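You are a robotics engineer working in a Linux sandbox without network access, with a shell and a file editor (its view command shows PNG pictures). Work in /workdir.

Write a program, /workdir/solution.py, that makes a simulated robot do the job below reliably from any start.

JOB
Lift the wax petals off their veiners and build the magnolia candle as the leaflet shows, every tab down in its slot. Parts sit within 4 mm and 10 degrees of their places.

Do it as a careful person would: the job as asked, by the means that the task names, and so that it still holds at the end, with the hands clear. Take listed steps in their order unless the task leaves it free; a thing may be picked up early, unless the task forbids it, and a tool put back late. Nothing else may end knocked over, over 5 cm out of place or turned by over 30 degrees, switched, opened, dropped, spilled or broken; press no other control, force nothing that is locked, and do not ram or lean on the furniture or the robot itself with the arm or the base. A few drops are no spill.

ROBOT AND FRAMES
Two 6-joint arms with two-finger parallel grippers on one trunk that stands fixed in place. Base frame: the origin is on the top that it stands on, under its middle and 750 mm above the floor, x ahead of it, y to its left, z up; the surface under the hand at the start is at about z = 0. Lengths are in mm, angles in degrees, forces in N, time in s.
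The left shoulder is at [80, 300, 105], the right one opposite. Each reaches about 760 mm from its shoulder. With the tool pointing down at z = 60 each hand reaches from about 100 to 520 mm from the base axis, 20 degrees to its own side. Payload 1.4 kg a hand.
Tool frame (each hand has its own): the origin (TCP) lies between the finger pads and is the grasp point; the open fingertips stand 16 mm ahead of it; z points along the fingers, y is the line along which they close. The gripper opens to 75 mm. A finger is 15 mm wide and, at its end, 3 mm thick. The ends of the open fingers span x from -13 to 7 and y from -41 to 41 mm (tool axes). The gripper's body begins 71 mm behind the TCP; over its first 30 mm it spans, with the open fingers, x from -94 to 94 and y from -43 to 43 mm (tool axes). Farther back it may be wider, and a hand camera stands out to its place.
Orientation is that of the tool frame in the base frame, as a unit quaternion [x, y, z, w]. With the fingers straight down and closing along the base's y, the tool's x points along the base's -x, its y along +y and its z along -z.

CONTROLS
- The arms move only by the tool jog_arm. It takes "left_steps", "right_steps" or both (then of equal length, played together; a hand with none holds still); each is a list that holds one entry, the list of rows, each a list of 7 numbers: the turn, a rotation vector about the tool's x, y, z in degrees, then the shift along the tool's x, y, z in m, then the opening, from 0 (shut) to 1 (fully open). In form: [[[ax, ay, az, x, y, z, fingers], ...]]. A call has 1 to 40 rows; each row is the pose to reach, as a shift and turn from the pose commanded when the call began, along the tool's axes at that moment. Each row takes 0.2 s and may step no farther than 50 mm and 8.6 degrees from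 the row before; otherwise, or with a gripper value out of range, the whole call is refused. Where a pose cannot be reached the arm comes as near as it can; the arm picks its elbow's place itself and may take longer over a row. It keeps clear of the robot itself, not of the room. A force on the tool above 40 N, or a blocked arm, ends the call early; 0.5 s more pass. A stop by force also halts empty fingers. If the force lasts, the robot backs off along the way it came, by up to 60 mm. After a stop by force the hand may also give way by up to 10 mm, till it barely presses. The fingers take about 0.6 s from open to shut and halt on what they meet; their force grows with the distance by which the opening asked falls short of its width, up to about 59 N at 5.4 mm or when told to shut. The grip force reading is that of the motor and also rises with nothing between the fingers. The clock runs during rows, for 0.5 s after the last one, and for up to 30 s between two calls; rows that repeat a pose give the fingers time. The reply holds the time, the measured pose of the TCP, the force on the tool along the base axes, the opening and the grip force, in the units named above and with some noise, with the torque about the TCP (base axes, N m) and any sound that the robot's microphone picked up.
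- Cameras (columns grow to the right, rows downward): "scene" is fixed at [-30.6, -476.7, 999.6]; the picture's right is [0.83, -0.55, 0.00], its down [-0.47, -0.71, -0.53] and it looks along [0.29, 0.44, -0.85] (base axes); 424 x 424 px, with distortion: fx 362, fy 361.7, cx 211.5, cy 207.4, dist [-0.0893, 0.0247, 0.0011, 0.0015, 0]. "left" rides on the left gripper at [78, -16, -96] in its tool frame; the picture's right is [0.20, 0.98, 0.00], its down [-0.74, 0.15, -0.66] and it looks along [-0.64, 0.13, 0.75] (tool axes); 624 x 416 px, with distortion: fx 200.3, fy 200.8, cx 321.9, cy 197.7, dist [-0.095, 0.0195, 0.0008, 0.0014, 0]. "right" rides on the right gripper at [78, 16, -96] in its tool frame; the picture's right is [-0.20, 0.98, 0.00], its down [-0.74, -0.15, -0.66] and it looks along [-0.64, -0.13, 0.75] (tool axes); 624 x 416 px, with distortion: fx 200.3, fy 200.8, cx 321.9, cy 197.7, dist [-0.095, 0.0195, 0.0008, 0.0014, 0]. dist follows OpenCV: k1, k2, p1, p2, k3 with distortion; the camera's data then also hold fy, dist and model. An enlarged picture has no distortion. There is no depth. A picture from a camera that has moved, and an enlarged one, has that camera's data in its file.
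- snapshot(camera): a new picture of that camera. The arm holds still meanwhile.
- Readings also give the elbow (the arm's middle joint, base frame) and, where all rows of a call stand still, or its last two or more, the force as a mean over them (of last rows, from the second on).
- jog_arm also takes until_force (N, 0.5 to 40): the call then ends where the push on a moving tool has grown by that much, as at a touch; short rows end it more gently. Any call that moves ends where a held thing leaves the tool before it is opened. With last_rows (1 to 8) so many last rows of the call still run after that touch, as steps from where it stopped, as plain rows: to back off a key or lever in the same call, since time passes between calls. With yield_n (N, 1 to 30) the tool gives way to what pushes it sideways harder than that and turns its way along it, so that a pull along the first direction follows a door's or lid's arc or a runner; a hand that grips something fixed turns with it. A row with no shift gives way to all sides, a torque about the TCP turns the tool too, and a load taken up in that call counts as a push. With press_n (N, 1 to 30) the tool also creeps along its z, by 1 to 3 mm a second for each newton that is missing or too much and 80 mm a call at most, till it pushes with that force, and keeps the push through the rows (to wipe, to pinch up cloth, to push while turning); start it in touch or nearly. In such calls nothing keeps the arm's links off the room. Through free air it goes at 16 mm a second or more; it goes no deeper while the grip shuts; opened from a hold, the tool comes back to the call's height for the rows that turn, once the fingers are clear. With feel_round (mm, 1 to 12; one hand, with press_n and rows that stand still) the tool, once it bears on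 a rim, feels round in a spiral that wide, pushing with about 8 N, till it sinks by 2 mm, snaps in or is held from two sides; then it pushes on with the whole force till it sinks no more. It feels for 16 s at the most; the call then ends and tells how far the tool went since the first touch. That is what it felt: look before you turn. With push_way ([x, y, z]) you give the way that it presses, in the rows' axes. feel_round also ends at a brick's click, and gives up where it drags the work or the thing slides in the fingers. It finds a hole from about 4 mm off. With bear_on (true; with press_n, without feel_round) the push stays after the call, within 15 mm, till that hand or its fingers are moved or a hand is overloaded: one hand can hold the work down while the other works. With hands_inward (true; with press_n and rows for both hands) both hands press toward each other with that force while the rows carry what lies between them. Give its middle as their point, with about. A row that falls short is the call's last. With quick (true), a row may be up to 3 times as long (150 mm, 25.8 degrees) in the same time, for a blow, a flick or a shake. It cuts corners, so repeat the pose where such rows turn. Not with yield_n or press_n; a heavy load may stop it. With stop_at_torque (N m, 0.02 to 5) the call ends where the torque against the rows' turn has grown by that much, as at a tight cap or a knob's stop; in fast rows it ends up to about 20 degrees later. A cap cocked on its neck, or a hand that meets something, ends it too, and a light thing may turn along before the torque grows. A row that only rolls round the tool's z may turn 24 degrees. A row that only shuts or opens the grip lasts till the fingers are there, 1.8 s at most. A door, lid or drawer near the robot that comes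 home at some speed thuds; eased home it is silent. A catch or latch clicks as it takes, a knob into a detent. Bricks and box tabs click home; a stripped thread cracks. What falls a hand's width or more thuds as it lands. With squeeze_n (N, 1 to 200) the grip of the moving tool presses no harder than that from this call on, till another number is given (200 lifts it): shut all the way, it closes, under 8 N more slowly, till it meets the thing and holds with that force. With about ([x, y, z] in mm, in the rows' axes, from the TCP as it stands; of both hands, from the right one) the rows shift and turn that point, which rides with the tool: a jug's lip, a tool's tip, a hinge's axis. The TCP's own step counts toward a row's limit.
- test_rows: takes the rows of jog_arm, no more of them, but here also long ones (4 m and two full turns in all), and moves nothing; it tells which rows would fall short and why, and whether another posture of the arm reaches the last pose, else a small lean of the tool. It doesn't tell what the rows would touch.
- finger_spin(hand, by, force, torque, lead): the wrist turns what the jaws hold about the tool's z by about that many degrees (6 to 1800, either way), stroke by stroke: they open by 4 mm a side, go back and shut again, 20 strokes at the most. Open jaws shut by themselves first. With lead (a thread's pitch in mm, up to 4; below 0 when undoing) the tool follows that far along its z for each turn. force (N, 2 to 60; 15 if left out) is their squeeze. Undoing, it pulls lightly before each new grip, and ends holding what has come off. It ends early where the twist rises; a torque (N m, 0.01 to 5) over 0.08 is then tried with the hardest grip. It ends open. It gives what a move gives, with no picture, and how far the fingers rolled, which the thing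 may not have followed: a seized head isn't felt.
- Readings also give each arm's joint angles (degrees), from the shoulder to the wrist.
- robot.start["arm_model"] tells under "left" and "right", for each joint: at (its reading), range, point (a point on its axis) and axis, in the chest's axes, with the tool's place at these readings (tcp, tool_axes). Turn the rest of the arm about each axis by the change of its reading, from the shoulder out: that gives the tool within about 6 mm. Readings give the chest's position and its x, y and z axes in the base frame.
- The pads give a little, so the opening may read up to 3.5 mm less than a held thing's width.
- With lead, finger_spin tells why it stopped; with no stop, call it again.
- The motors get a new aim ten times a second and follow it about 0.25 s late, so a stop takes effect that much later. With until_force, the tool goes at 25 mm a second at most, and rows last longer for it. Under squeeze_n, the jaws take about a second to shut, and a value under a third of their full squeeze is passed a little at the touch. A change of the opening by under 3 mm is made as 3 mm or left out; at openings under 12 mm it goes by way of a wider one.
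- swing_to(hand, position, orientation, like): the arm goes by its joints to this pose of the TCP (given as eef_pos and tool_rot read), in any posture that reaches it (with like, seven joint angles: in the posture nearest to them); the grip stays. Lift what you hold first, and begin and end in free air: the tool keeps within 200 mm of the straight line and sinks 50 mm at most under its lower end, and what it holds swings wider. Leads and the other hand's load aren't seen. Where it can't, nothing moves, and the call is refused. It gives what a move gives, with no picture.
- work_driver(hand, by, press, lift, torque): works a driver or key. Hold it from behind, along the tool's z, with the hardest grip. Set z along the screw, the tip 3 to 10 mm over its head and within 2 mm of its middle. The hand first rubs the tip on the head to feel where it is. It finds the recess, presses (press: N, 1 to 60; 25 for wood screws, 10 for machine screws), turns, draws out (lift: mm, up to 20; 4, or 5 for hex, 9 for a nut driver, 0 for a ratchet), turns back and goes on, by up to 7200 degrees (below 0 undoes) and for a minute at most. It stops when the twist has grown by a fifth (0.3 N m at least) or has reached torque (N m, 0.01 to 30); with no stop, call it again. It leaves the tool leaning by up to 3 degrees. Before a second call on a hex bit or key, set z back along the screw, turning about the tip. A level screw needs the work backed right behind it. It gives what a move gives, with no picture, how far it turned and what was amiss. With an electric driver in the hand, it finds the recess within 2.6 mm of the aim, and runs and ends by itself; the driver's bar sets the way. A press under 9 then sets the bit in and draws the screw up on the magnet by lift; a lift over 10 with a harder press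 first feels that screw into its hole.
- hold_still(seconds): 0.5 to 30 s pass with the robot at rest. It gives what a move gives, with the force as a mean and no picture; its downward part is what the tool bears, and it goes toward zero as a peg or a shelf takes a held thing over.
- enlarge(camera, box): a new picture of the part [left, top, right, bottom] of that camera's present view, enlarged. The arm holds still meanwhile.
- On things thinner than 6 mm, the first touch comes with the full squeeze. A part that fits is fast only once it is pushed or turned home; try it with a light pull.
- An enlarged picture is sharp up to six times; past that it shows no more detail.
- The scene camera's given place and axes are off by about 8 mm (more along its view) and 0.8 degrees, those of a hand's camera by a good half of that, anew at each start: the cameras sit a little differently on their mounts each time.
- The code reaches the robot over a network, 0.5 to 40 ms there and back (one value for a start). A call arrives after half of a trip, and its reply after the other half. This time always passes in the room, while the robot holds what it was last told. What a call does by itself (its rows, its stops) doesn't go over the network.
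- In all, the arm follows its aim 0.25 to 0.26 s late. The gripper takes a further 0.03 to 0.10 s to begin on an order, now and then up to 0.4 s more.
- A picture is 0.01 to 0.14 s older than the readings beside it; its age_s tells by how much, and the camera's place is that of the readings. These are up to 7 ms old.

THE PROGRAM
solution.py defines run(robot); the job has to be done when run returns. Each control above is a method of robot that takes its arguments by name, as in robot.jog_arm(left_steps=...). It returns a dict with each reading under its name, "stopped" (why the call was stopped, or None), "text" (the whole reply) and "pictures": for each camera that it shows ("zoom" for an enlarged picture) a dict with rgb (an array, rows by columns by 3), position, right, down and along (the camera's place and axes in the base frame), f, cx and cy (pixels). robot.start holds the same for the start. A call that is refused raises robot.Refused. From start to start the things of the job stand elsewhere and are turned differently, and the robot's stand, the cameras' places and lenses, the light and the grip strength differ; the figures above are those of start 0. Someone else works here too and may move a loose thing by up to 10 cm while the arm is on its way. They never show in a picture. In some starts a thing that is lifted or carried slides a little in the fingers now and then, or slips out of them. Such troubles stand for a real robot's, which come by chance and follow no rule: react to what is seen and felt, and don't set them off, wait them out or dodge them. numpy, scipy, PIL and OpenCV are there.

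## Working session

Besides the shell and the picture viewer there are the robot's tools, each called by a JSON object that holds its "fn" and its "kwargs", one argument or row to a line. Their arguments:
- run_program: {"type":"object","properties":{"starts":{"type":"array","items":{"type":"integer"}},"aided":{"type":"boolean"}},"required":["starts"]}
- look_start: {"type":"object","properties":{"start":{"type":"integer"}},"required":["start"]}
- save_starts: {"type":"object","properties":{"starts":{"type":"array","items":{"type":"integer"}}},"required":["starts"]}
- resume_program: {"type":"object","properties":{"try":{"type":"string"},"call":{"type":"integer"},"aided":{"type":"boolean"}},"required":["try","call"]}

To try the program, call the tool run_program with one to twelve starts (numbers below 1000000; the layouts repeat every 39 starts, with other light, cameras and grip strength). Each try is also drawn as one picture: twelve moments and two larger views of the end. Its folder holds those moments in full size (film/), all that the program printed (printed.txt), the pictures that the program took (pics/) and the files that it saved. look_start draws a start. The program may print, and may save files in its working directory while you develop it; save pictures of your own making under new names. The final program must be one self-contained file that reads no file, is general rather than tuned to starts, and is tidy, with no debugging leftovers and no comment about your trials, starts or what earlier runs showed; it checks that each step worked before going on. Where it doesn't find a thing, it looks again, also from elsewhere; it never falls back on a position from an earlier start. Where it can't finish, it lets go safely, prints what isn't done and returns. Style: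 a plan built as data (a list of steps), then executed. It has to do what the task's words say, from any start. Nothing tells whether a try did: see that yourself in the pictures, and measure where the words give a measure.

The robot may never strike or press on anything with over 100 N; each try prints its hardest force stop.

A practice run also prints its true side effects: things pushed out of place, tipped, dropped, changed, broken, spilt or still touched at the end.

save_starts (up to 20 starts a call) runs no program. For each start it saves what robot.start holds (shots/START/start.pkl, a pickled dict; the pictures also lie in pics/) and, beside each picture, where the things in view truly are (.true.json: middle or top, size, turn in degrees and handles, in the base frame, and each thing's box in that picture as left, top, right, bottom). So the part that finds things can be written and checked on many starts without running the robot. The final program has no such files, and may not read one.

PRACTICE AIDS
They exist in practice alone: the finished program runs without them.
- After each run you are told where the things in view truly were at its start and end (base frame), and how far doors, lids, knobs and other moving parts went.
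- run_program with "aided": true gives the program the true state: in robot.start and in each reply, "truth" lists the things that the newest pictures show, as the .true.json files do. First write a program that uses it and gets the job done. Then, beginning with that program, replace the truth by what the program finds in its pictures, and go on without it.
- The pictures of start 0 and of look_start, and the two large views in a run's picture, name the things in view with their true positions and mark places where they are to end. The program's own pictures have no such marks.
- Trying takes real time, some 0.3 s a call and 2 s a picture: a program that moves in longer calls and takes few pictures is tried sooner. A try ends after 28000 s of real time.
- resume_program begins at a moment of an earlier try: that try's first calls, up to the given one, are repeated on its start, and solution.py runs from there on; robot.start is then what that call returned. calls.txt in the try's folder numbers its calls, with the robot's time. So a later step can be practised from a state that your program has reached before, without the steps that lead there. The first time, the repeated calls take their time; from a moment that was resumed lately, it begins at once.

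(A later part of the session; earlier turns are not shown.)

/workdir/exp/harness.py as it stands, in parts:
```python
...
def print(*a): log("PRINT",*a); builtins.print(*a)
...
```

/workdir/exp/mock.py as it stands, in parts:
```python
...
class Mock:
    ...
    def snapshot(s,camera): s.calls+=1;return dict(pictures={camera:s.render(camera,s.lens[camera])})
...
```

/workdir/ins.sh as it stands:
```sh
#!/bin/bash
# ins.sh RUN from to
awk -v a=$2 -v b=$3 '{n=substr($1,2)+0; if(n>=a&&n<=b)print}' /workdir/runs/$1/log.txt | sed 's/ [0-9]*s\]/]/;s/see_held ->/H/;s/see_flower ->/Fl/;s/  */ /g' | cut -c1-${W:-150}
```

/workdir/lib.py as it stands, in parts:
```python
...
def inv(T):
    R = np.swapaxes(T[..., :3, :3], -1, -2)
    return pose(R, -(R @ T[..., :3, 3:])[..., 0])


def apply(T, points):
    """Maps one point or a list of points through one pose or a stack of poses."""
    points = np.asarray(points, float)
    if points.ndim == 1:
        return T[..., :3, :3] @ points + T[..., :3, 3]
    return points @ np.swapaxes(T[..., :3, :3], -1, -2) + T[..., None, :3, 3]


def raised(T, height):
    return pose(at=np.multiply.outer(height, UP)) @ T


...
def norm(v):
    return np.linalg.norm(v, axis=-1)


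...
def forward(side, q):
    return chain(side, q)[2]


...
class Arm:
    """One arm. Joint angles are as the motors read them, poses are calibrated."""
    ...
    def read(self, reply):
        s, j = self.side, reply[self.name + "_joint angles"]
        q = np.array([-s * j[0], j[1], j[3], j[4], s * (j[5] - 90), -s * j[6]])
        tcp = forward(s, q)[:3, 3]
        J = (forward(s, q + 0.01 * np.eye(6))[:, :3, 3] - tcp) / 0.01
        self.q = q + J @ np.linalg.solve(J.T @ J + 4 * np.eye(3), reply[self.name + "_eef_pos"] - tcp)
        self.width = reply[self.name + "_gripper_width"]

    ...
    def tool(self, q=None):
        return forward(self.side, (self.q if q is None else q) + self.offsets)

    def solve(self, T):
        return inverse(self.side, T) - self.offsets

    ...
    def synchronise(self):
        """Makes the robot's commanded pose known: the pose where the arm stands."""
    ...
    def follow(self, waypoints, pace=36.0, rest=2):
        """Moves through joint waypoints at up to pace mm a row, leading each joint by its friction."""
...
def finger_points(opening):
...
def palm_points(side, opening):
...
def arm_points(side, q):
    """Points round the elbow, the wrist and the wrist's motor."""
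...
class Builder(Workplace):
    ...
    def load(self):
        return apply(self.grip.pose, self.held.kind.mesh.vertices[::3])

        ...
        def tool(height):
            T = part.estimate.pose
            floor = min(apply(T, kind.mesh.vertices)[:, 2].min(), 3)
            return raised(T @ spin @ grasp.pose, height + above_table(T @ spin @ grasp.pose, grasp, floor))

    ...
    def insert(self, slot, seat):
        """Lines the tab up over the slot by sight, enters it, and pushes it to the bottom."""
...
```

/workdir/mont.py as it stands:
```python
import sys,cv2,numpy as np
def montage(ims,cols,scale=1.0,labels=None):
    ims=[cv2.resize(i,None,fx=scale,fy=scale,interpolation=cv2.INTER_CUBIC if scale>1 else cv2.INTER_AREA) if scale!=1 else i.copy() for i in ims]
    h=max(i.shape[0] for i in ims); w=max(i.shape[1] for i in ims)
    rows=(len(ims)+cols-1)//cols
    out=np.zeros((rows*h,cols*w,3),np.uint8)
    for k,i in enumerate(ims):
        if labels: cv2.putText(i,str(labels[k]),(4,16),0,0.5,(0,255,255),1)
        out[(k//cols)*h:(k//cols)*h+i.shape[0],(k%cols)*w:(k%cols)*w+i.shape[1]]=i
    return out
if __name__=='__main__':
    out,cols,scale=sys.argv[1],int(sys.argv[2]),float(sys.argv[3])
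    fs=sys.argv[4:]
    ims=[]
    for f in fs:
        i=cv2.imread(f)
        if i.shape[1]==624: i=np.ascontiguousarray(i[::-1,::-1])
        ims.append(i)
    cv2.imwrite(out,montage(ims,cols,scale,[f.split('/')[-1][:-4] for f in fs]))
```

View /workdir/runs/015_start8/film.png

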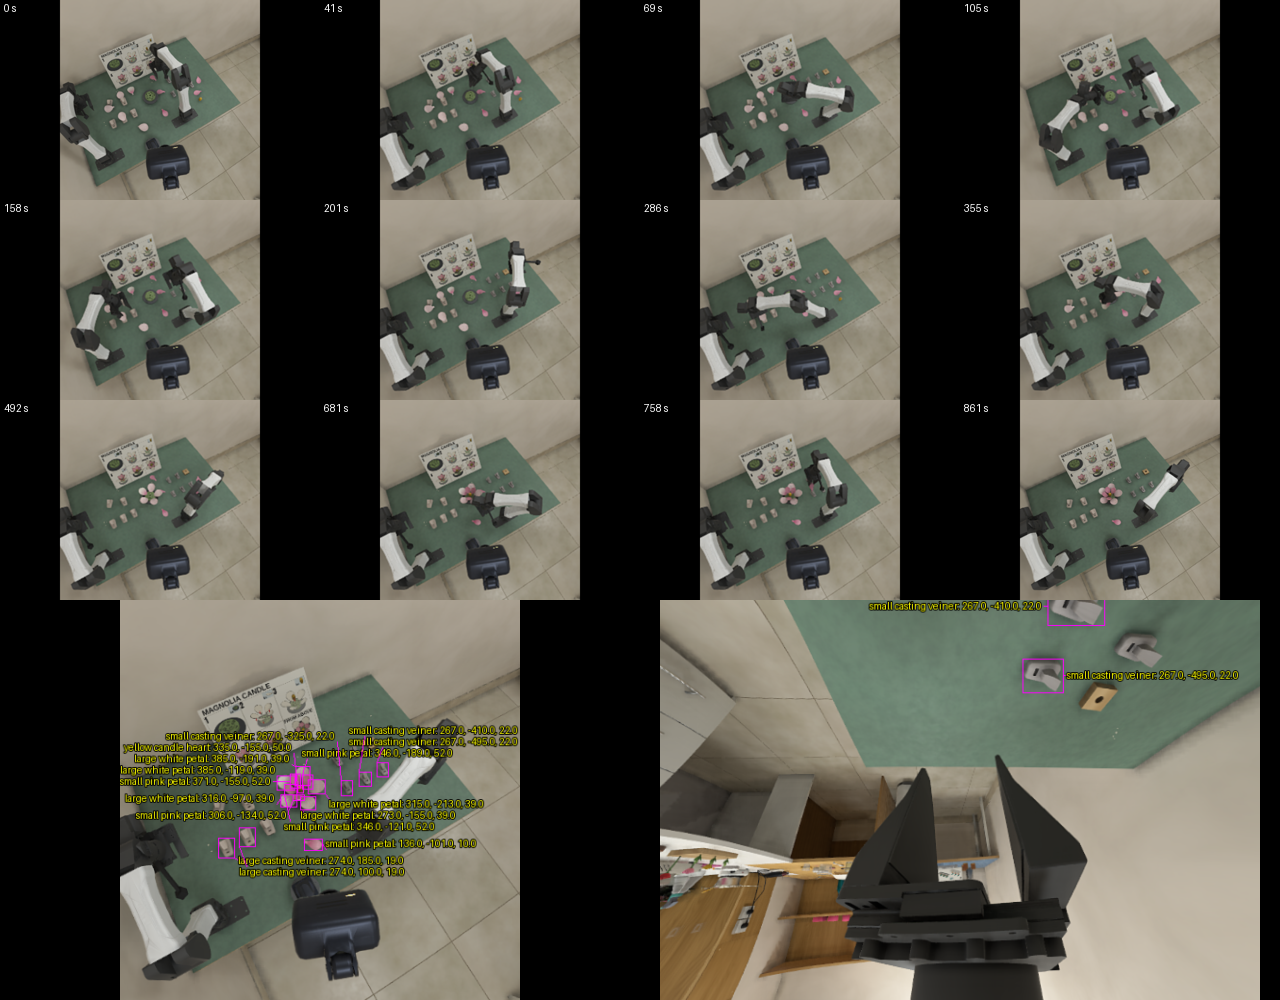

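```bash
cd /workdir && cat > /tmp/w.py <<'E'
import sys; sys.path.insert(0,'/workdir')
from shot import *
from lib import *
S=load('015_start8')
for c,r in S.items():
    if 333<c<452:
        out=[]
        for P in ([170,-188,3],[136,-101,8]):
            l=apply(inv(r['camera']),np.array(P,float)); uv=l[:2]/l[2]*r['focal']+r['centre']
            out.append(bool(l[2]>0 and 0<uv[0]<624 and 0<uv[1]<416))
        T=r['tool']; side=1 if r['arm']=='left' else -1
        pts=np.r_[apply(T,palm_points(side,r['width'])),apply(T,finger_points(r['width'])),arm_points(side,r['q']+r['offsets'])]
        print(c,out,T[:3,3].round(),'dist',norm(pts-[170,-188,3]).min().round())
E
python3 /tmp/w.py; sed -n 436,450p runs/015_start8/calls.txt | cut -c1-200; ls runs/015_start8/pics | tail -5; ls runs/015_start8/film
```

```text
336 [True, True] [ 207. -146.  119.] dist 116.0
338 [False, False] [ 256. -568.   47.] dist 304.0
340 [False, False] [ 256. -566.   27.] dist 296.0
344 [False, False] [ 257. -566.   46.] dist 301.0
347 [False, False] [ 344. -187.  151.] dist 199.0
349 [False, False] [ 345. -187.  111.] dist 172.0
351 [False, False] [ 346. -188.   99.] dist 165.0
356 [False, False] [ 346. -188.   99.] dist 165.0
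360 [False, False] [ 346. -188.   99.] dist 164.0
362 [False, False] [ 346. -188.   94.] dist 161.0
364 [False, False] [ 345. -187.   86.] dist 157.0
366 [False, False] [ 345. -187.   83.] dist 154.0
369 [False, False] [ 345. -187.  110.] dist 168.0
372 [False, False] [ 184. -476.   45.] dist 149.0
374 [False, False] [ 187. -476.   24.] dist 148.0
379 [False, False] [ 187. -477.   43.] dist 152.0
382 [False, False] [ 307. -136.  147.] dist 180.0
384 [False, False] [ 306. -131.  111.] dist 156.0
386 [False, False] [ 306. -131.  100.] dist 150.0
388 [False, False] [ 306. -131.   91.] dist 145.0
390 [False, False] [ 305. -132.   82.] dist 139.0
393 [False, False] [ 304. -133.  109.] dist 151.0
395 [False, False] [ 443. -267.   43.] dist 189.0
397 [False, False] [ 444. -267.   23.] dist 181.0
401 [False, False] [ 444. -267.   43.] dist 189.0
409 [False, False] [ 212. -460.   68.] dist 244.0
411 [False, False] [ 158. -435.   45.] dist 226.0
413 [False, False] [ 158. -433.   26.] dist 222.0
423 [False, False] [ 160. -436.   47.] dist 229.0
426 [False, False] [ 370. -154.  153.] dist 209.0
428 [False, False] [ 371. -156.  110.] dist 171.0
430 [False, False] [ 371. -155.   97.] dist 160.0
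433 [False, False] [ 371. -154.   97.] dist 160.0
435 [False, False] [ 371. -155.   97.] dist 160.0
437 [False, False] [ 371. -155.   91.] dist 157.0
439 [False, False] [ 370. -154.   82.] dist 149.0
442 [False, False] [ 371. -155.  109.] dist 173.0
444 [True, False] [ 147. -189.   47.] dist 40.0
447 [True, True] [ 215. -175.  118.] dist 93.0
450 [False, True] [ 215. -213.  176.] dist 150.0
436 669.9 s jog_arm
437 670.0 s enlarge
438 671.8 s jog_arm
439 671.8 s enlarge
440 673.5 s jog_arm
441 675.9 s jog_arm
442 675.9 s enlarge
443 681.0 s jog_arm
444 681.0 s enlarge
445 683.0 s jog_arm
446 687.2 s jog_arm
447 687.2 s enlarge
448 689.9 s jog_arm
449 689.9 s snapshot
450 690.1 s enlarge
591_zoom.png
594_zoom.json
594_zoom.png
596_zoom.json
596_zoom.png
00_0s.png
01_41s.png
02_69s.png
03_105s.png
04_158s.png
05_201s.png
06_286s.png
07_355s.png
08_492s.png
09_681s.png
10_758s.png
11_861s.png
```

```bash
cd /workdir && ls runs/015_start8/pics | awk -F_ '$1>360 && $1<520' | grep -v zoom | head -80 | tr '\n' ' '; sed -n 270,304p runs/015_start8/log.txt | cut -c1-170
```

```text
497_right.json 497_right.png [409 635s]  choose -> pink petal None [ 182.5  -394.73    8.6 ] right A phi 28 side 0 at [24.55  0.   31.95]  left 5.1
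[411 640s]  measure -> True 0.93 [ 183.46 -392.9     8.6 ] yaw -121 tilt 59.3 roll -0.7 low 0.60
[413 642s]  measure -> True 0.91 [ 183.54 -393.08    8.85] yaw -121 tilt 59.4 roll -0.6 low 0.87
[420 650s]  settle -> False [-0.28 -0.17 -0.05  0.47 -1.15 -1.26]
[420 650s]  close_on [-81.  13. 129.  63.  18.  35.] A phi 28 side -0 at [22.67 -1.09 32.16] F [-0.4  2.1  3. ]
[423 654s]   see_held -> 0.94 w 38.00 A phi 28 side 0 at [22.67  0.05 32.51] F [ 0.1  0.1 -1.9]
[423 654s] insert 0
[426 661s]  see_flower -> 0.65 [-0.03 -0.14 -0.12  0.81 -0.8  -0.22]
[426 661s]  see_held -> 0.79 w 38.00 A phi 28 side -0 at [22.47  0.14 32.81] foot [ 0.45  0.7  58.02] yaw 0 tilt -0.3 roll 0.2 F [2.9 2.1 2.5]
[428 663s]  see_flower -> 0.62 [-0.18  0.   -0.48  1.09 -2.02 -0.93]
[428 663s]  see_held -> 0.85 w 38.00 A phi 28 side -0 at [22.34  0.11 32.75] foot [ 0.44 -0.59 16.11] yaw 0 tilt -0.1 roll 0.1 F [0.5 0.5 2.6]
[430 665s]  see_flower -> 0.59 [-0.11 -0.01 -0.35  0.43 -0.21 -0.84]
[430 665s]  see_held -> 0.84 w 38.00 A phi 28 side -0 at [22.29  0.16 32.77] foot [ 1.12 -1.07  3.04] yaw 0 tilt 0.1 roll -0.1 F [ 0.4 -0.6  1.8]
[432 667s]  settle -> True [-0.4  -0.37 -0.93 -0.29  0.44 -0.15]
[433 667s]  see_flower -> 0.56 [-0.06  0.06 -0.45  0.84 -1.43 -0.52]
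[433 667s]  see_held -> 0.82 w 38.00 A phi 28 side -1 at [22.28  0.15 32.74] foot [0.5  1.18 2.87] yaw 1 tilt 0.2 roll 0.6 F [0.2 1.2 0.3]
[434 668s]  settle -> True [-0.24 -0.16 -1.97 -0.   -0.   -0.08]
[435 668s]  see_flower -> 0.58 [-0.05  0.08 -0.4   0.81 -1.33 -0.44]
[435 668s]  see_held -> 0.81 w 38.00 A phi 28 side -1 at [22.3   0.15 32.74] foot [0.42 0.26 2.93] yaw 2 tilt 0.3 roll 0.5 F [0.2 1.  0.8]
[437 670s]  see_flower -> 0.57 [-0.07  0.12 -0.4   0.49 -1.43 -0.75]
[437 670s]  see_held -> 0.77 w 38.00 A phi 27 side -1 at [22.26  0.19 32.74] foot [ 0.18 -0.09 -3.1 ] yaw 2 tilt 0.7 roll 0.2 F [-1.6 -1.   0.1]
[439 672s]  see_flower -> 0.52 [-0.08  0.01 -0.2  -0.1  -0.09 -0.68]
[439 672s]  see_held -> 0.77 w 38.00 A phi 28 side -1 at [22.31  0.19 32.89] foot [  0.29   0.07 -11.91] yaw -0 tilt 0.9 roll 0.6 F [1.2 0.4 2.1]
[442 676s]   see_flower -> 0.53 [ 0.05  0.08 -0.38  0.53 -0.41  0.11]
[442 676s]  check_seated -> pink petal 0 0.78 [-0.45  2.46  3.12] yaw 1 tilt 2.8 roll 1.0 true [371.0, -156.0, 52.0] yaw 0.0 tilt 4
[442 676s] fetch pink petal cpu 29 pics 170
[442 676s]  choose -> pink petal None [ 190.56 -185.09    9.13] right B phi 46 side 0 at [24.76 -0.   32.11]  left 3.8
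[444 681s]  measure -> False 0.88 [ 190.56 -185.09    9.13] yaw -173 tilt 58.2 roll -0.4 low 0.95
[444 681s] PRINT seat pink petal 4 of 5: the pink petal isn't where it was
[444 681s] back_off 48.10
[445 683s] fetch pink petal cpu 29 pics 171
[447 687s]   scan [ 164.45 -188.25    6.67]
[450 690s]    identify -> [ 133.16 -105.55    4.68] pink petal 0.67 [151.8  -83.91  10.51] yaw -124 tilt 64.5 roll -38.2
[450 690s]  inspect -> right pink petal False 0.00 [ 190.57 -185.11    9.13] yaw -173 tilt 58.2 roll -0.4 low 0.95 true [136.0, -101.0, 10.0] yaw -129.0 tilt 131
[452 693s]  inspect -> right pink petal True 0.63 [151.04 -80.32   7.15] yaw -129 tilt 60.4 roll 0.4 low -1.12 true [136.0, -101.0, 10.0] yaw -129.0 tilt 131
```

```bash
cd /workdir && cp solution.py /tmp/solution_015.py && cat > solution.py <<'E'
def run(robot):
    r=robot.snapshot(camera="scene")
    for t in r["truth"]:
        if "pink" in t["name"]: print(t["name"],t["centre"],t["yaw"],t["tilt"])
E
grep -c "isn't where" runs/01[2345]*/log.txt; sed -n 1,40p exp/mock.py | head -5; wc -l exp/mock.py
```

```text
runs/012_start10/log.txt:0
runs/012_start13/log.txt:0
runs/012_start3/log.txt:0
runs/012_start4/log.txt:0
runs/012_start5/log.txt:0
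runs/012_start8/log.txt:0
runs/013_start0/log.txt:0
runs/013_start3/log.txt:0
runs/013_start5/log.txt:0
runs/014_start0/log.txt:0
runs/014_start3/log.txt:0
runs/015_start0/log.txt:1
runs/015_start3/log.txt:1
runs/015_start5/log.txt:0
runs/015_start8/log.txt:9
import pickle,json,glob,os,sys,time,numpy as np,cv2
from scipy.spatial.transform import Rotation
sys.path.insert(0,'/workdir')
import lib as L
from lib import *
96 exp/mock.py
```

{"fn": "resume_program", "kwargs": {
  "try": "015_start8",
  "call": 442,
  "aided": true
}}

```text
start 8: the program ran to its end; ended at 676 s after 1 calls; force stops 0; side effects: none; picture: runs/016_start8/film.png
truly, at the start (base frame, mm): large white petal middle [460.0, -46.0, 2.0], turned -4.0 degrees; large white petal middle [284.0, 100.0, 27.0], turned 0.0 degrees; large white petal middle [148.0, 3.0, 2.0], turned -128.0 degrees; large white petal middle [466.0, 47.0, 9.0], turned -178.0 degrees; large white petal middle [405.0, 167.0, 6.0], turned 59.0 degrees; small pink petal middle [170.0, -188.0, 2.0], turned -173.0 degrees; small pink petal middle [477.0, -255.0, 2.0], turned 20.0 degrees; small pink petal middle [280.0, -576.0, 2.0], turned 153.0 degrees; small pink petal middle [186.0, -504.0, 2.0], turned 83.0 degrees; small pink petal middle [334.0, -248.0, 2.0], turned 63.0 degrees; yellow candle heart middle [125.0, -478.0, 26.0], turned -159.0 degrees; small casting veiner middle [392.0, -355.0, 22.0], turned 0.0 degrees; small casting veiner middle [267.0, -325.0, 22.0], turned 0.0 degrees; large casting veiner middle [439.0, 152.0, 19.0], turned -29.0 degrees; small casting veiner middle [392.0, -440.0, 22.0], turned 0.0 degrees; flower base middle [335.0, -155.0, 18.0], turned -90.0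 degrees
truly, at the end (base frame, mm): large white petal middle [385.0, -119.0, 39.0], turned 36.0 degrees; large white petal middle [385.0, -191.0, 39.0], turned -36.0 degrees; large white petal middle [316.0, -213.0, 39.0], turned -108.0 degrees; large white petal middle [316.0, -97.0, 39.0], turned 108.0 degrees; large white petal middle [273.0, -155.0, 39.0], turned 180.0 degrees; small pink petal middle [170.0, -188.0, 2.0], turned -173.0 degrees; small pink petal middle [371.0, -156.0, 52.0], turned 0.0 degrees; small pink petal middle [346.0, -189.0, 52.0], turned -72.0 degrees; small pink petal middle [306.0, -134.0, 52.0], turned 144.0 degrees; small pink petal middle [334.0, -248.0, 2.0], turned 63.0 degrees; yellow candle heart middle [335.0, -155.0, 50.0], turned -141.0 degrees; flower base middle [335.0, -155.0, 18.0], turned -90.0 degrees; large casting veiner middle [274.0, 15.0, 19.0], turned 0.0 degrees; small casting veiner middle [267.0, -325.0, 22.0], turned 0.0 degrees; small casting veiner middle [392.0, -355.0, 22.0], turned 0.0 degrees; large casting veiner middle [399.0, 45.0, 19.0], turned 0.0 degrees
small pink petal [170.0, -188.0, 2.0] -173.0 59
small pink petal [371.0, -156.0, 52.0] 0.0 4
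small pink petal [346.0, -189.0, 52.0] -72.0 4
small pink petal [306.0, -134.0, 52.0] 144.0 4
small pink petal [334.0, -248.0, 2.0] 63.0 59
```

```bash
cd /workdir && python3 - <<'E'
from shot import *
S=load('015_start8')
print(S[442]['q'].tolist(),S[444]['q'].tolist(),S[444]['offsets'].tolist())
q=S[444]['q'].tolist();off=S[444]['offsets'].tolist()
open('solution.py','w').write(open('lib.py').read()+f'''
def run(robot):
    robot.start["pictures"]["right"]=robot.snapshot(camera="right")["pictures"]["right"]
    arm=Arm(robot,"right");arm.offsets=np.array({off});arm.opening=48;arm.synchronise()
    goal=np.array({q})
    up=arm.solve(raised(arm.tool(),40));down=arm.solve(raised(arm.tool(goal),70))
    for w in [up]+list(np.linspace(up,down,7)[1:])+list(np.linspace(down,goal,4)[1:]):
        arm.follow([w])
        r=robot.snapshot(camera="scene")
        print(arm.tool()[:3,3].round(),[(t["centre"],t["yaw"],t["tilt"]) for t in r["truth"] if "pink" in t["name"] and t["centre"][0]<250])
''')
E
```

```text
[28.7148528206627, 2.5161872106088, 106.3918950711964, 47.381737418203016, -14.491978091400968, 26.50345371515805] [49.381615664123125, -30.98893286379643, 143.50644727121318, 57.975334677563204, -8.422154473555455, 41.59896729902342] [-0.4958980709740599, -0.08566076393160459, 0.2999010278528595, -0.21848853272298094, 1.0865152532494045, 0.12864825816173311]
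```

{"fn": "resume_program", "kwargs": {
  "try": "015_start8",
  "call": 442,
  "aided": true
}}

```text
start 8: the program ran to its end; ended at 691 s after 22 calls; force stops 0; side effects: none; picture: runs/017_start8/film.png
truly, at the start (base frame, mm): large white petal middle [460.0, -46.0, 2.0], turned -4.0 degrees; large white petal middle [284.0, 100.0, 27.0], turned 0.0 degrees; large white petal middle [148.0, 3.0, 2.0], turned -128.0 degrees; large white petal middle [466.0, 47.0, 9.0], turned -178.0 degrees; large white petal middle [405.0, 167.0, 6.0], turned 59.0 degrees; small pink petal middle [170.0, -188.0, 2.0], turned -173.0 degrees; small pink petal middle [477.0, -255.0, 2.0], turned 20.0 degrees; small pink petal middle [280.0, -576.0, 2.0], turned 153.0 degrees; small pink petal middle [186.0, -504.0, 2.0], turned 83.0 degrees; small pink petal middle [334.0, -248.0, 2.0], turned 63.0 degrees; yellow candle heart middle [125.0, -478.0, 26.0], turned -159.0 degrees; small casting veiner middle [392.0, -355.0, 22.0], turned 0.0 degrees; small casting veiner middle [267.0, -325.0, 22.0], turned 0.0 degrees; large casting veiner middle [439.0, 152.0, 19.0], turned -29.0 degrees; small casting veiner middle [392.0, -440.0, 22.0], turned 0.0 degrees; flower base middle [335.0, -155.0, 18.0], turned -90.0 degrees
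truly, at the end (base frame, mm): large white petal middle [385.0, -119.0, 39.0], turned 36.0 degrees; large white petal middle [385.0, -191.0, 39.0], turned -36.0 degrees; large white petal middle [316.0, -213.0, 39.0], turned -108.0 degrees; large white petal middle [316.0, -97.0, 39.0], turned 108.0 degrees; large white petal middle [273.0, -155.0, 39.0], turned 180.0 degrees; small pink petal middle [170.0, -188.0, 2.0], turned -173.0 degrees; small pink petal middle [371.0, -156.0, 52.0], turned 0.0 degrees; small pink petal middle [346.0, -189.0, 52.0], turned -72.0 degrees; small pink petal middle [306.0, -134.0, 52.0], turned 144.0 degrees; small pink petal middle [334.0, -248.0, 2.0], turned 63.0 degrees; yellow candle heart middle [335.0, -155.0, 50.0], turned -141.0 degrees; small casting veiner middle [267.0, -325.0, 22.0], turned 0.0 degrees; flower base middle [335.0, -155.0, 18.0], turned -90.0 degrees; large casting veiner middle [274.0, 15.0, 19.0], turned 0.0 degrees; large casting veiner middle [274.0, 185.0, 19.0], turned 0.0 degrees; small casting veiner middle [267.0, -410.0, 22.0], turned 0.0 degrees
[ 370. -156.  147.] [([170.0, -188.0, 2.0], -173.0, 59)]
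[ 330. -151.  149.] [([170.0, -188.0, 2.0], -173.0, 59)]
[ 290. -152.  146.] [([170.0, -188.0, 2.0], -173.0, 59)]
[ 251. -156.  142.] [([170.0, -188.0, 2.0], -173.0, 59)]
[ 213. -164.  136.] [([170.0, -188.0, 2.0], -173.0, 59)]
[ 178. -175.  128.] [([170.0, -188.0, 2.0], -173.0, 59)]
[ 147. -189.  117.] [([170.0, -188.0, 2.0], -173.0, 59)]
[ 149. -187.   93.] [([170.0, -188.0, 2.0], -173.0, 59)]
[ 148. -188.   70.] [([170.0, -188.0, 2.0], -173.0, 59)]
[ 147. -189.   47.] [([170.0, -188.0, 2.0], -173.0, 59)]
```

```bash
cd /workdir && python3 - <<'E'
from shot import *
S=load('015_start8')
q=S[444]['q'].tolist();off=S[444]['offsets'].tolist()
open('solution.py','w').write(open('lib.py').read()+f'''
def run(robot):
    robot.start["pictures"]["right"]=robot.snapshot(camera="right")["pictures"]["right"]
    arm=Arm(robot,"right");arm.offsets=np.array({off});arm.opening=48;arm.synchronise()
    goal=np.array({q})
    for w in list(np.linspace(arm.q,goal,7)[1:]):
        arm.follow([w])
        r=robot.snapshot(camera="scene")
        print(arm.tool()[:3,3].round(),[(t["centre"],t["yaw"],t["tilt"]) for t in r["truth"] if "pink" in t["name"] and t["centre"][0]<250])
''')
E
python3 - <<'E'
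import sys; sys.path.insert(0,'/workdir')
from shot import *
from lib import *
S=load('015_start8')
a,b=S[442]['q'],S[444]['q']
for q in np.linspace(a,b,9):
    T=forward(-1,q);print(T[:3,3].round(),apply(T,finger_points(48))[:,2].min().round(),apply(T,palm_points(-1,48))[:,2].min().round())
E
```

```text
[ 372. -155.  111.] 94.0 144.0
[ 341. -152.  107.] 90.0 141.0
[ 311. -151.  102.] 85.0 137.0
[ 281. -152.   95.] 79.0 132.0
[ 252. -156.   88.] 72.0 125.0
[ 224. -162.   80.] 63.0 117.0
[ 197. -170.   70.] 54.0 109.0
[ 172. -179.   60.] 43.0 99.0
[ 148. -190.   48.] 32.0 88.0
```

View /workdir/runs/015_start8/film/09_681s.png

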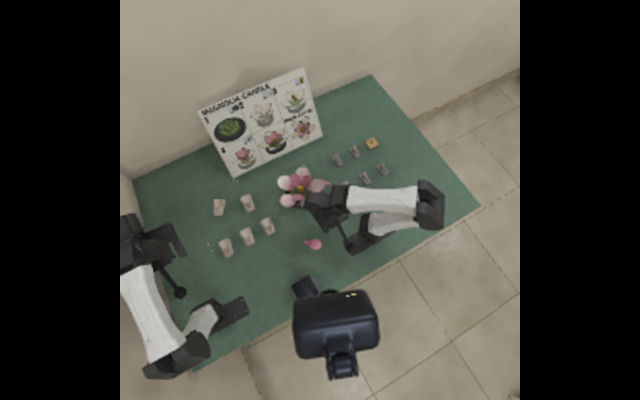

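```bash
cd /workdir && grep -n -B3 -A6 "STOPPED" runs/015_start5/log.txt | cut -c1-200 | head -40; ./ins.sh 015_start3 530 590; cat exp/mock.py
```

```text
147-[258 384s]  measure -> True 0.95 [229.57 -65.81  13.64] yaw -180 tilt 38.8 roll -0.5 low 1.91
148-[260 386s]  settle -> True [-0.18  0.05  0.1   0.05  0.92  0.02]
149-[260 386s]  close_on [ 86.  -1. 137.  40. -23. -92.] A phi 16 side -0 at [34.43  0.89 20.81] F [-0.8 -0.3  0.5]
150:[262 390s]   STOPPED jog_arm stopped in row 9 (right hand): the held thing left the tool; the commanded pose is now the measured one
151-[263 391s] PRINT seat white petal 4 of 5: the right arm stopped short: stopped in row 9 (right hand): the held thing left the tool; the commanded pose is now the measured one
152-[263 391s] back_off 28.80
153-[265 395s] fetch white petal cpu 18 pics 103
154-[265 395s]  scan [184.96   4.42   0.  ]
155-[269 403s]   identify -> [187.71 -69.49   6.56] white petal 0.90 [226.49 -67.12  13.38] yaw 180 tilt 39.0 roll -0.2
156-[271 405s]  inspect -> right white petal True 0.93 [228.25 -67.14  13.43] yaw 179 tilt 38.7 roll -0.4 low 1.68 true [199.0, -67.0, 2.0] yaw 180.0 tilt 39
--
159-[276 415s]  measure -> True 0.94 [225.71 -66.28  13.62] yaw 180 tilt 38.8 roll -0.6 low 1.88
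160-[278 418s]  settle -> True [ 0.1  -0.35 -0.04 -0.62  0.14 -0.16]
161-[278 418s]  close_on [ 86.  -1. 137.  41. -23. -91.] A phi 16 side 0 at [33.9   0.16 20.56] F [-0.5  0.6 -0.9]
162:[280 421s]   STOPPED jog_arm stopped in row 7 (right hand): the held thing left the tool; the commanded pose is now the measured one
163-[281 422s] PRINT seat white petal 4 of 5: the right arm stopped short: stopped in row 7 (right hand): the held thing left the tool; the commanded pose is now the measured one
164-[281 422s] back_off 32.30
165-[283 426s] fetch white petal cpu 19 pics 108
166-[283 426s]  scan [184.96   4.42   0.  ]
167-[287 433s]   identify -> [189.35 -64.8    6.56] white petal 0.94 [225.6  -65.78  13.65] yaw 179 tilt 38.7 roll -0.4
168-[289 435s]  inspect -> right white petal True 0.91 [225.51 -64.03  13.89] yaw 179 tilt 38.7 roll -0.7 low 2.13 true [198.0, -65.0, 2.0] yaw 179.0 tilt 39
[532] settle -> True [ 0.03 0.17 -0.14 -0.33 0.37 -0.1 ]
[532] close_on [-69. 27. 94. 48. -10. 28.] B phi 46 side -0 at [24.52 -0.45 31.9 ] F [ 1.3 -2.7 1.1]
[535] H 0.80 w 38.20 B phi 46 side 1 at [24.7 0.25 32.56] F [-0.7 -0.1 -1.6]
[535] set_down [332.71 195.11 7.87] yaw -150 tilt 59.8 roll 0.0
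[538] settle -> True [-0.1 -0.29 0.09 0.43 -0.54 -0.46]
[540] fetch pink petal cpu 33 pics 196
[542] inspect -> left pink petal True 0.78 [332.16 196.12 10.01] yaw -150 tilt 59.8 roll 0.4 low 2.11 true [302.0, 183.0, 2.0] yaw -150.0 tilt 59
[542] choose -> pink petal None [332.16 196.12 10.01] left A phi 34 side 0 at [24.88 0. 32.21] left 5.2
[545] measure -> True 0.77 [331.69 194.08 7.55] yaw -150 tilt 59.5 roll 0.2 low -0.39
[547] measure -> True 0.79 [331.23 194.8 6.71] yaw -150 tilt 59.2 roll 0.1 low -1.28
[554] settle -> False [ -1.59 4.25 -1.09 -8.55 -1.86 -19.04]
[554] close_on [-54. -2. 138. 42. 28. 94.] A phi 30 side 0 at [ 3.25 2.72 34.18] F [-6.5 4.2 15.1]
[555] PRINT seat pink petal 3 of 5: the fingers missed the pink petal
[555] back_off 23.40
[557] fetch pink petal cpu 34 pics 199
[559] inspect -> left pink petal True 0.80 [331.55 193.45 10.11] yaw -150 tilt 59.9 roll 0.1 low 2.25 true [302.0, 183.0, 2.0] yaw -150.0 tilt 59
[559] choose -> pink petal None [331.55 193.45 10.11] left A phi 28 side 0 at [24.55 0. 31.95] left 5.2
[561] measure -> True 0.86 [331.33 193.94 7.47] yaw -150 tilt 59.3 roll 0.3 low -0.51
[563] measure -> True 0.86 [331.46 195.16 6.66] yaw -150 tilt 59.0 roll 0.4 low -1.37
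[570] settle -> False [-2.41 2.13 0.02 -5.46 -3.34 -9.42]
[570] close_on [-56. 1. 141. 38. 33. 92.] A phi 25 side -1 at [12.46 -0.32 30.96] F [-1.8 2.1 7.5]
[571] PRINT seat pink petal 3 of 5: the fingers missed the pink petal
[571] back_off 24.10
[573] fetch pink petal cpu 35 pics 202
[575] inspect -> left pink petal True 0.75 [332.31 195.54 10.25] yaw -150 tilt 59.9 roll -0.1 low 2.38 true [302.0, 183.0, 2.0] yaw -150.0 tilt 59
[575] choose -> pink petal None [332.31 195.54 10.25] left A phi 40 side 0 at [25.19 0. 32.5 ] left 5.2
[577] measure -> True 0.86 [332.07 196.5 7.42] yaw -150 tilt 59.9 roll -0.3 low -0.46
[579] measure -> True 0.81 [332.04 195.19 7.25] yaw -150 tilt 59.8 roll -0.4 low -0.65
[586] settle -> False [ -2.55 1.92 0.31 -3.47 -6.56 -11.73]
[586] close_on [-50. -2. 137. 45. 21. 99.] A phi 37 side -1 at [11.22 -4.28 32.51] F [-2.7 -3.9 11.8]
[587] PRINT seat pink petal 3 of 5: the fingers missed the pink petal
[587] back_off 21.20
[589] fetch pink petal cpu 37 pics 205
import pickle,json,glob,os,sys,time,numpy as np,cv2
from scipy.spatial.transform import Rotation
sys.path.insert(0,'/workdir')
import lib as L
from lib import *
COL={'white petal':(191,170,163),'pink petal':(179,125,136),'heart':(152,120,46)}
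class Mock:
    class Refused(Exception): pass
    def __init__(s,n,trouble=''):
        r=s.r=np.random.default_rng(n);s.trouble=trouble;s.start=pickle.load(open('/workdir/shots/%d/start.pkl'%(n%20),'rb'))
        A={h:Arm(s,h) for h in SIDES};s.q={h:a.q for h,a in A.items()};s.cmd=dict(s.q);s.A=A
        s.off={h:r.normal(0,1.5,6) for h in A};s.mount={h:a.nominal_mount@from_twist(r.normal(0,1,6)*np.r_[[.005]*3,2,2,4]) for h,a in A.items()}
        s.t=0;s.w={h:75. for h in A};s.calls=0;s.pics=0;s.cpu=0;s.held=None;s.lens={h:dict(s.start['pictures'][h]) for h in A}
        B=np.array([r.choice([285,335]),r.choice([-155,-55,45,145,245]),0]);s.base=pose(at=B);s.parts=[];s.boxes=[];used=[]
        def spot(lo,hi):
            while 1:
                p=np.array([r.uniform(170,B[0]+130),B[1]+r.uniform(lo,hi),0])
                if norm(p-B)>115 and abs(p[1])<520 and all(norm(p-u)>85 for u in used) and norm(p[:2]-[60,300*np.sign(p[1])])>150: used.append(p);return p
        for k,lo,hi in [(WHITE,-100,440)]*5+[(PINK,-440,100)]*5+[(HEART,-400,-100)]:
            s.parts.append([k,resting(k,rot('z',r.uniform(0,360))@rot('y',k.rest_tilt),spot(lo,hi))])
        for i in range(4): s.boxes.append(pose(at=spot(-440,440)))
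        s.box=Mesh([box_rings([(-25,25,-18,18,0),(-25,25,-18,18,25)])])
        for h in A: s.start['pictures'][h]=s.render(h,s.lens[h])
    def tool(s,h): return forward(SIDES[h],s.q[h]+s.off[h])
    def render(s,h,lens):
        t0=time.process_time();s.pics+=1
        P=Picture(s.A[h],dict(lens,rgb=np.zeros((416,624,3),np.uint8)));view=inv(s.tool(h)@s.mount[h]);im=np.zeros((832,1248,3),np.uint8)+np.uint8([85,100,85])
        def poly(X,c):
            l=apply(view,X)
            if l[:,2].min()>10: cv2.fillPoly(im,[np.round((P.pixels(l)*2+.5)*16).astype(np.int32)],c,8,4)
        circ=lambda r,z:apply(s.base,rot('z',np.arange(0,360,5))[:,:,0]*r+z*UP)
        for z in np.arange(0,14.1,2): poly(circ(62-.9*(z==14),z),(50,62,52))
        for z in np.arange(14,28.1,2): poly(circ(40.12-.5*(z==28),z),(110,125,84))
        mouth=np.array([[1,1,0],[1,-1,0],[-1,-1,0],[-1,1,0]])*SLOT_HALF_SIZE-CHAMFER*UP
        for S in OUTER_SLOTS: poly(apply(s.base@S,mouth),(25,30,20))
        for z in np.arange(28,36.1,2): poly(circ(24,z),(110,125,84))
        for S in INNER_SLOTS: poly(apply(s.base@S,mouth),(25,30,20))
        poly(circ(6.3,36),(25,30,20))
        tris=[]
        for mesh,T,c in [(k.crown if norm(T[:3,3]-s.base[:3,3]-30*UP)<36 and T[2,3]<37 else k.mesh,T,COL[k.name]) for k,T in s.parts]+[(s.box,T,(125,120,112)) for T in s.boxes]+[(finger_mesh(s.w[h]),s.tool(h),(45,45,45))]:
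            f=mesh.facing(inv(view@T)[:3,3]);l=apply(view@T,mesh.vertices)[mesh.faces[f]];sh=.85+.15*(unit(mesh.normals[f])@T[2,:3])
            uv=P.pixels(l);ok=(l[...,2].min(1)>10)&(uv.max(1)>0).all(1)&(uv.min(1)<P.size).all(1)
            tris+=list(zip(l[ok,:,2].mean(1),np.round((uv[ok]*2+.5)*16).astype(np.int32),(sh[ok,None]*c).tolist()))
        for d,u,c in sorted(tris,key=lambda e:-e[0]): cv2.fillConvexPoly(im,u,c,8,4)
        im=cv2.GaussianBlur(cv2.resize(im,(624,416),interpolation=cv2.INTER_AREA),(0,0),.7);s.cpu+=time.process_time()-t0
        return dict(lens,rgb=im)
    def reply(s,stopped=None,**k):
        r=dict(stopped=stopped,text='',time_s=s.t,**k);s.calls+=1;s.t+=.5
        for h,q in s.q.items():
            d=SIDES[h];r[h+'_joint angles']=[-d*q[0],q[1],0,q[2],q[3],90+d*q[4],-d*q[5]];r[h+'_eef_pos']=forward(d,q)[:3,3];r[h+'_gripper_width']=s.w[h];r[h+'_wrist_force']=np.zeros(3)
        return r
    def swing_to(s,hand,**k): s.cmd[hand]=s.q[hand];return s.reply()
    def hold_still(s,seconds): s.t+=seconds;return s.reply()
    def release(s,why):
        h,p,G=s.held;s.held=None;k,T=p
        for i in range(len(SLOTS[k])):
            S=s.base@seat_of(k,i)
            if norm(apply(T,k.foot)-apply(S,k.foot))<5: print('  mock: seated',k.name,i,np.round(apply(T,k.foot)-apply(S,k.foot),2));p[1]=S;return
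        print('  mock:',why,k.name,'from %.1f'%apply(T,k.mesh.vertices)[:,2].min());m=apply(T,k.middle)
        if norm(m[:2]-s.base[:2,3])<115: m[:2]=s.base[:2,3]+unit(m[:2]-s.base[:2,3])*115
        p[1]=resting(k,rot('z',heading(T))@rot('y',k.rest_tilt),m)
    def jog_arm(s,**k):
        for h in s.q:
            if h+'_steps' in k:
                d=SIDES[h];T=forward(d,s.cmd[h]);rows=np.array(k[h+'_steps'][0]);s.t+=.2*len(rows)
                P=T@from_twist(np.c_[np.radians(rows[:,:3]),rows[:,3:6]*1000]);A=np.r_[[T],P];tw=to_twist(inv(A[:-1])@A[1:])
                assert norm(tw[:,3:]).max()<50 and np.degrees(norm(tw[:,:3])).max()<8.6
                Q=inverse(d,P);assert margin(Q).min()>-1.5,Q[margin(Q).argmin()];noise=s.r.normal(0,.08,6)
                for q,o in zip(Q,rows[:,6]*75):
                    b=abs(s.A[h].band(q,np.ones(6))+noise);s.q[h]=np.clip(s.q[h],q-b,q+b);s.cmd[h]=q;T=s.tool(h)
                    if s.held and s.held[0]==h:
                        s.held[1][1]=T@s.held[2]
                        if o>0: s.release('released')
                        elif 's' in s.trouble and s.r.random()<.003: s.release('SLIP');s.w[h]=0;return s.reply('left the tool')
                        else: continue
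                    s.w[h]=o
                    if o==0:
                        for p in s.parts:
                            v=apply(inv(T)@p[1],np.r_[p[0].skin,np.linspace(p[0].tab[1],p[0].tab[-1],12).reshape(-1,3)]);v=v[(v[:,2]<15.2)&(v[:,2]>-20)&(v[:,0]<6.7)&(v[:,0]>-5-.9*(15-v[:,2]))&(abs(v[:,1])<35)]
                            if len(v)>1 and abs(v[:,1].max()+v[:,1].min())<14:
                                s.w[h]=np.ptp(v[:,1])-1;c=(v[:,1].max()+v[:,1].min())/2;s.held=(h,p,pose(at=[0,-c,0])@inv(T)@p[1]);p[1]=T@s.held[2];print('  mock: took',p[0].name,'%.1f off %.1f tip %.1f'%(s.w[h],c,apply(T,finger_points(s.w[h]))[:,2].min()));break
                    if 'm' in s.trouble and not s.held and s.r.random()<.01:
                        p=min(s.parts,key=lambda p:norm(p[1][:3,3]-T[:3,3]))
                        if 60<norm(p[1][:3,3]-T[:3,3])<130 and norm(p[1][:2,3]-s.base[:2,3])>60:
                            N=pose(at=rot('z',s.r.uniform(0,360))[:,0]*s.r.uniform(20,100))@p[1];m=apply(N,p[0].middle)
                            if all(norm(m-apply(o[1],o[0].middle))>70 for o in s.parts if o is not p) and all(norm(m-b[:3,3])>70 for b in s.boxes) and norm(m-s.base[:3,3])>110: p[1]=N;print('  mock: MOVED',p[0].name)
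        return s.reply()
    def snapshot(s,camera): s.calls+=1;return dict(pictures={camera:s.render(camera,s.lens[camera])})
    def enlarge(s,camera,box):
        l=s.lens[camera];assert 0<=box[0]<box[2]<=624 and 0<=box[1]<box[3]<=416,box
        P=Picture(s.A[camera],l);c=cv2.undistortPoints(((np.reshape(box,(2,1,2))-P.centre)/P.focal),np.eye(3),P.distortion)[:,0];f=624/(c[1,0]-c[0,0]);m=c.mean(0)
        s.calls+=1;return dict(pictures={'zoom':s.render(camera,dict(f=f,cx=312-f*m[0],cy=208-f*m[1]))})
if __name__=='__main__':
    os.makedirs('/tmp/mock',exist_ok=True);os.chdir('/tmp/mock')
    for n in map(int,sys.argv[2:]):
        G={'__name__':'lib'};exec(compile(open('/workdir/solution.py').read(),'/workdir/solution.py','exec'),G);m=Mock(n,sys.argv[1]);t0=time.process_time();G['run'](m);print(n,'sim %.0f calls %d pics %d cpu %.0f'%(m.t,m.calls,m.pics,time.process_time()-t0-m.cpu),m.base[:2,3])
```

```bash
cd /workdir && python3 shot.py 015_start3 542 545 547 015_start5 256 258 271 -c 3 && ./ins.sh 015_start5 289 300; python3 - <<'E'
import sys; sys.path.insert(0,'/workdir')
from shot import *
from lib import *
S=load('015_start3')
for c in (545,547,561,563,577,579):
    r=S[c];T=r['tool'];print(c,T[:3,3].round(1),T[:3,2].round(2),T[:3,0].round(2),'cam',r['camera'][:3,3].round(),'tips',apply(T,finger_points(48))[:,2].min().round(1), 'palm low',(lambda p:p[p[:,2].argmin()].round())(apply(T,palm_points(1,48))))
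E
grep -o '"name": "[a-z ]*", "centre": \[[^]]*\]' shots/3/*.true.json shots/3/pics/*.true.json 2>/dev/null | grep -i "veiner\|base" | cut -d: -f2- | sort -u | head -20; ls shots/3
```

```text
[289] inspect -> right white petal True 0.91 [225.51 -64.03 13.89] yaw 179 tilt 38.7 roll -0.7 low 2.13 true [198.0, -65.0, 2.0] yaw 179.0 tilt 39
[289] choose -> white petal None [225.51 -64.03 13.89] right A phi 16 side 0 at [34.4 0. 20.79] left 2.1
[292] measure -> True 0.92 [224.89 -64.3 13.75] yaw 179 tilt 38.8 roll -0.6 low 2.02
[294] measure -> True 0.96 [224.66 -64.09 13.92] yaw 179 tilt 38.8 roll -0.7 low 2.18
[295] settle -> True [ 0.11 -0.16 0.05 0.46 0.9 -0.36]
[295] close_on [ 87. 0. 136. 42. -23. -89.] A phi 16 side 0 at [34.55 0.93 21.37] F [0.8 0.4 1.8]
[298] H 0.91 w 54.10 A phi 16 side -0 at [34.32 0.07 21.3 ] F [ 0. -0.4 -2.2]
[298] insert 0
545 [292.4 173.   46.7] [ 0.38  0.21 -0.9 ] [0.77 0.47 0.43] cam [309. 204. 179.] tips 30.5 palm low [175. 161.  51.]
547 [292.7 173.9  35.8] [ 0.4   0.23 -0.89] [0.77 0.44 0.46] cam [307. 200. 169.] tips 20.1 palm low [225.  78.  37.]
561 [289.1 171.3  43.5] [ 0.45  0.27 -0.85] [0.74 0.42 0.52] cam [296. 192. 178.] tips 27.8 palm low [222.  75.  37.]
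563 [289.1 173.9  26.4] [ 0.45  0.27 -0.85] [0.75 0.41 0.52] cam [297. 193. 162.] tips 10.4 palm low [221.  78.  19.]
577 [290.3 177.5  43.1] [ 0.28  0.19 -0.94] [0.81 0.48 0.33] cam [321. 212. 172.] tips 26.6 palm low [226.  80.  58.]
579 [289.9 177.   29.2] [ 0.28  0.2  -0.94] [0.82 0.47 0.34] cam [320. 209. 159.] tips 12.5 palm low [224.  80.  42.]
"name": "large casting veiner", "centre": [274.0, 285.0, 19.0]
"name": "large casting veiner", "centre": [399.0, 230.0, 19.0]
"name": "small casting veiner", "centre": [267.0, -310.0, 22.0]
"name": "small casting veiner", "centre": [392.0, -255.0, 22.0]
"name": "small casting veiner", "centre": [392.0, -340.0, 22.0]
pics
start.pkl
```

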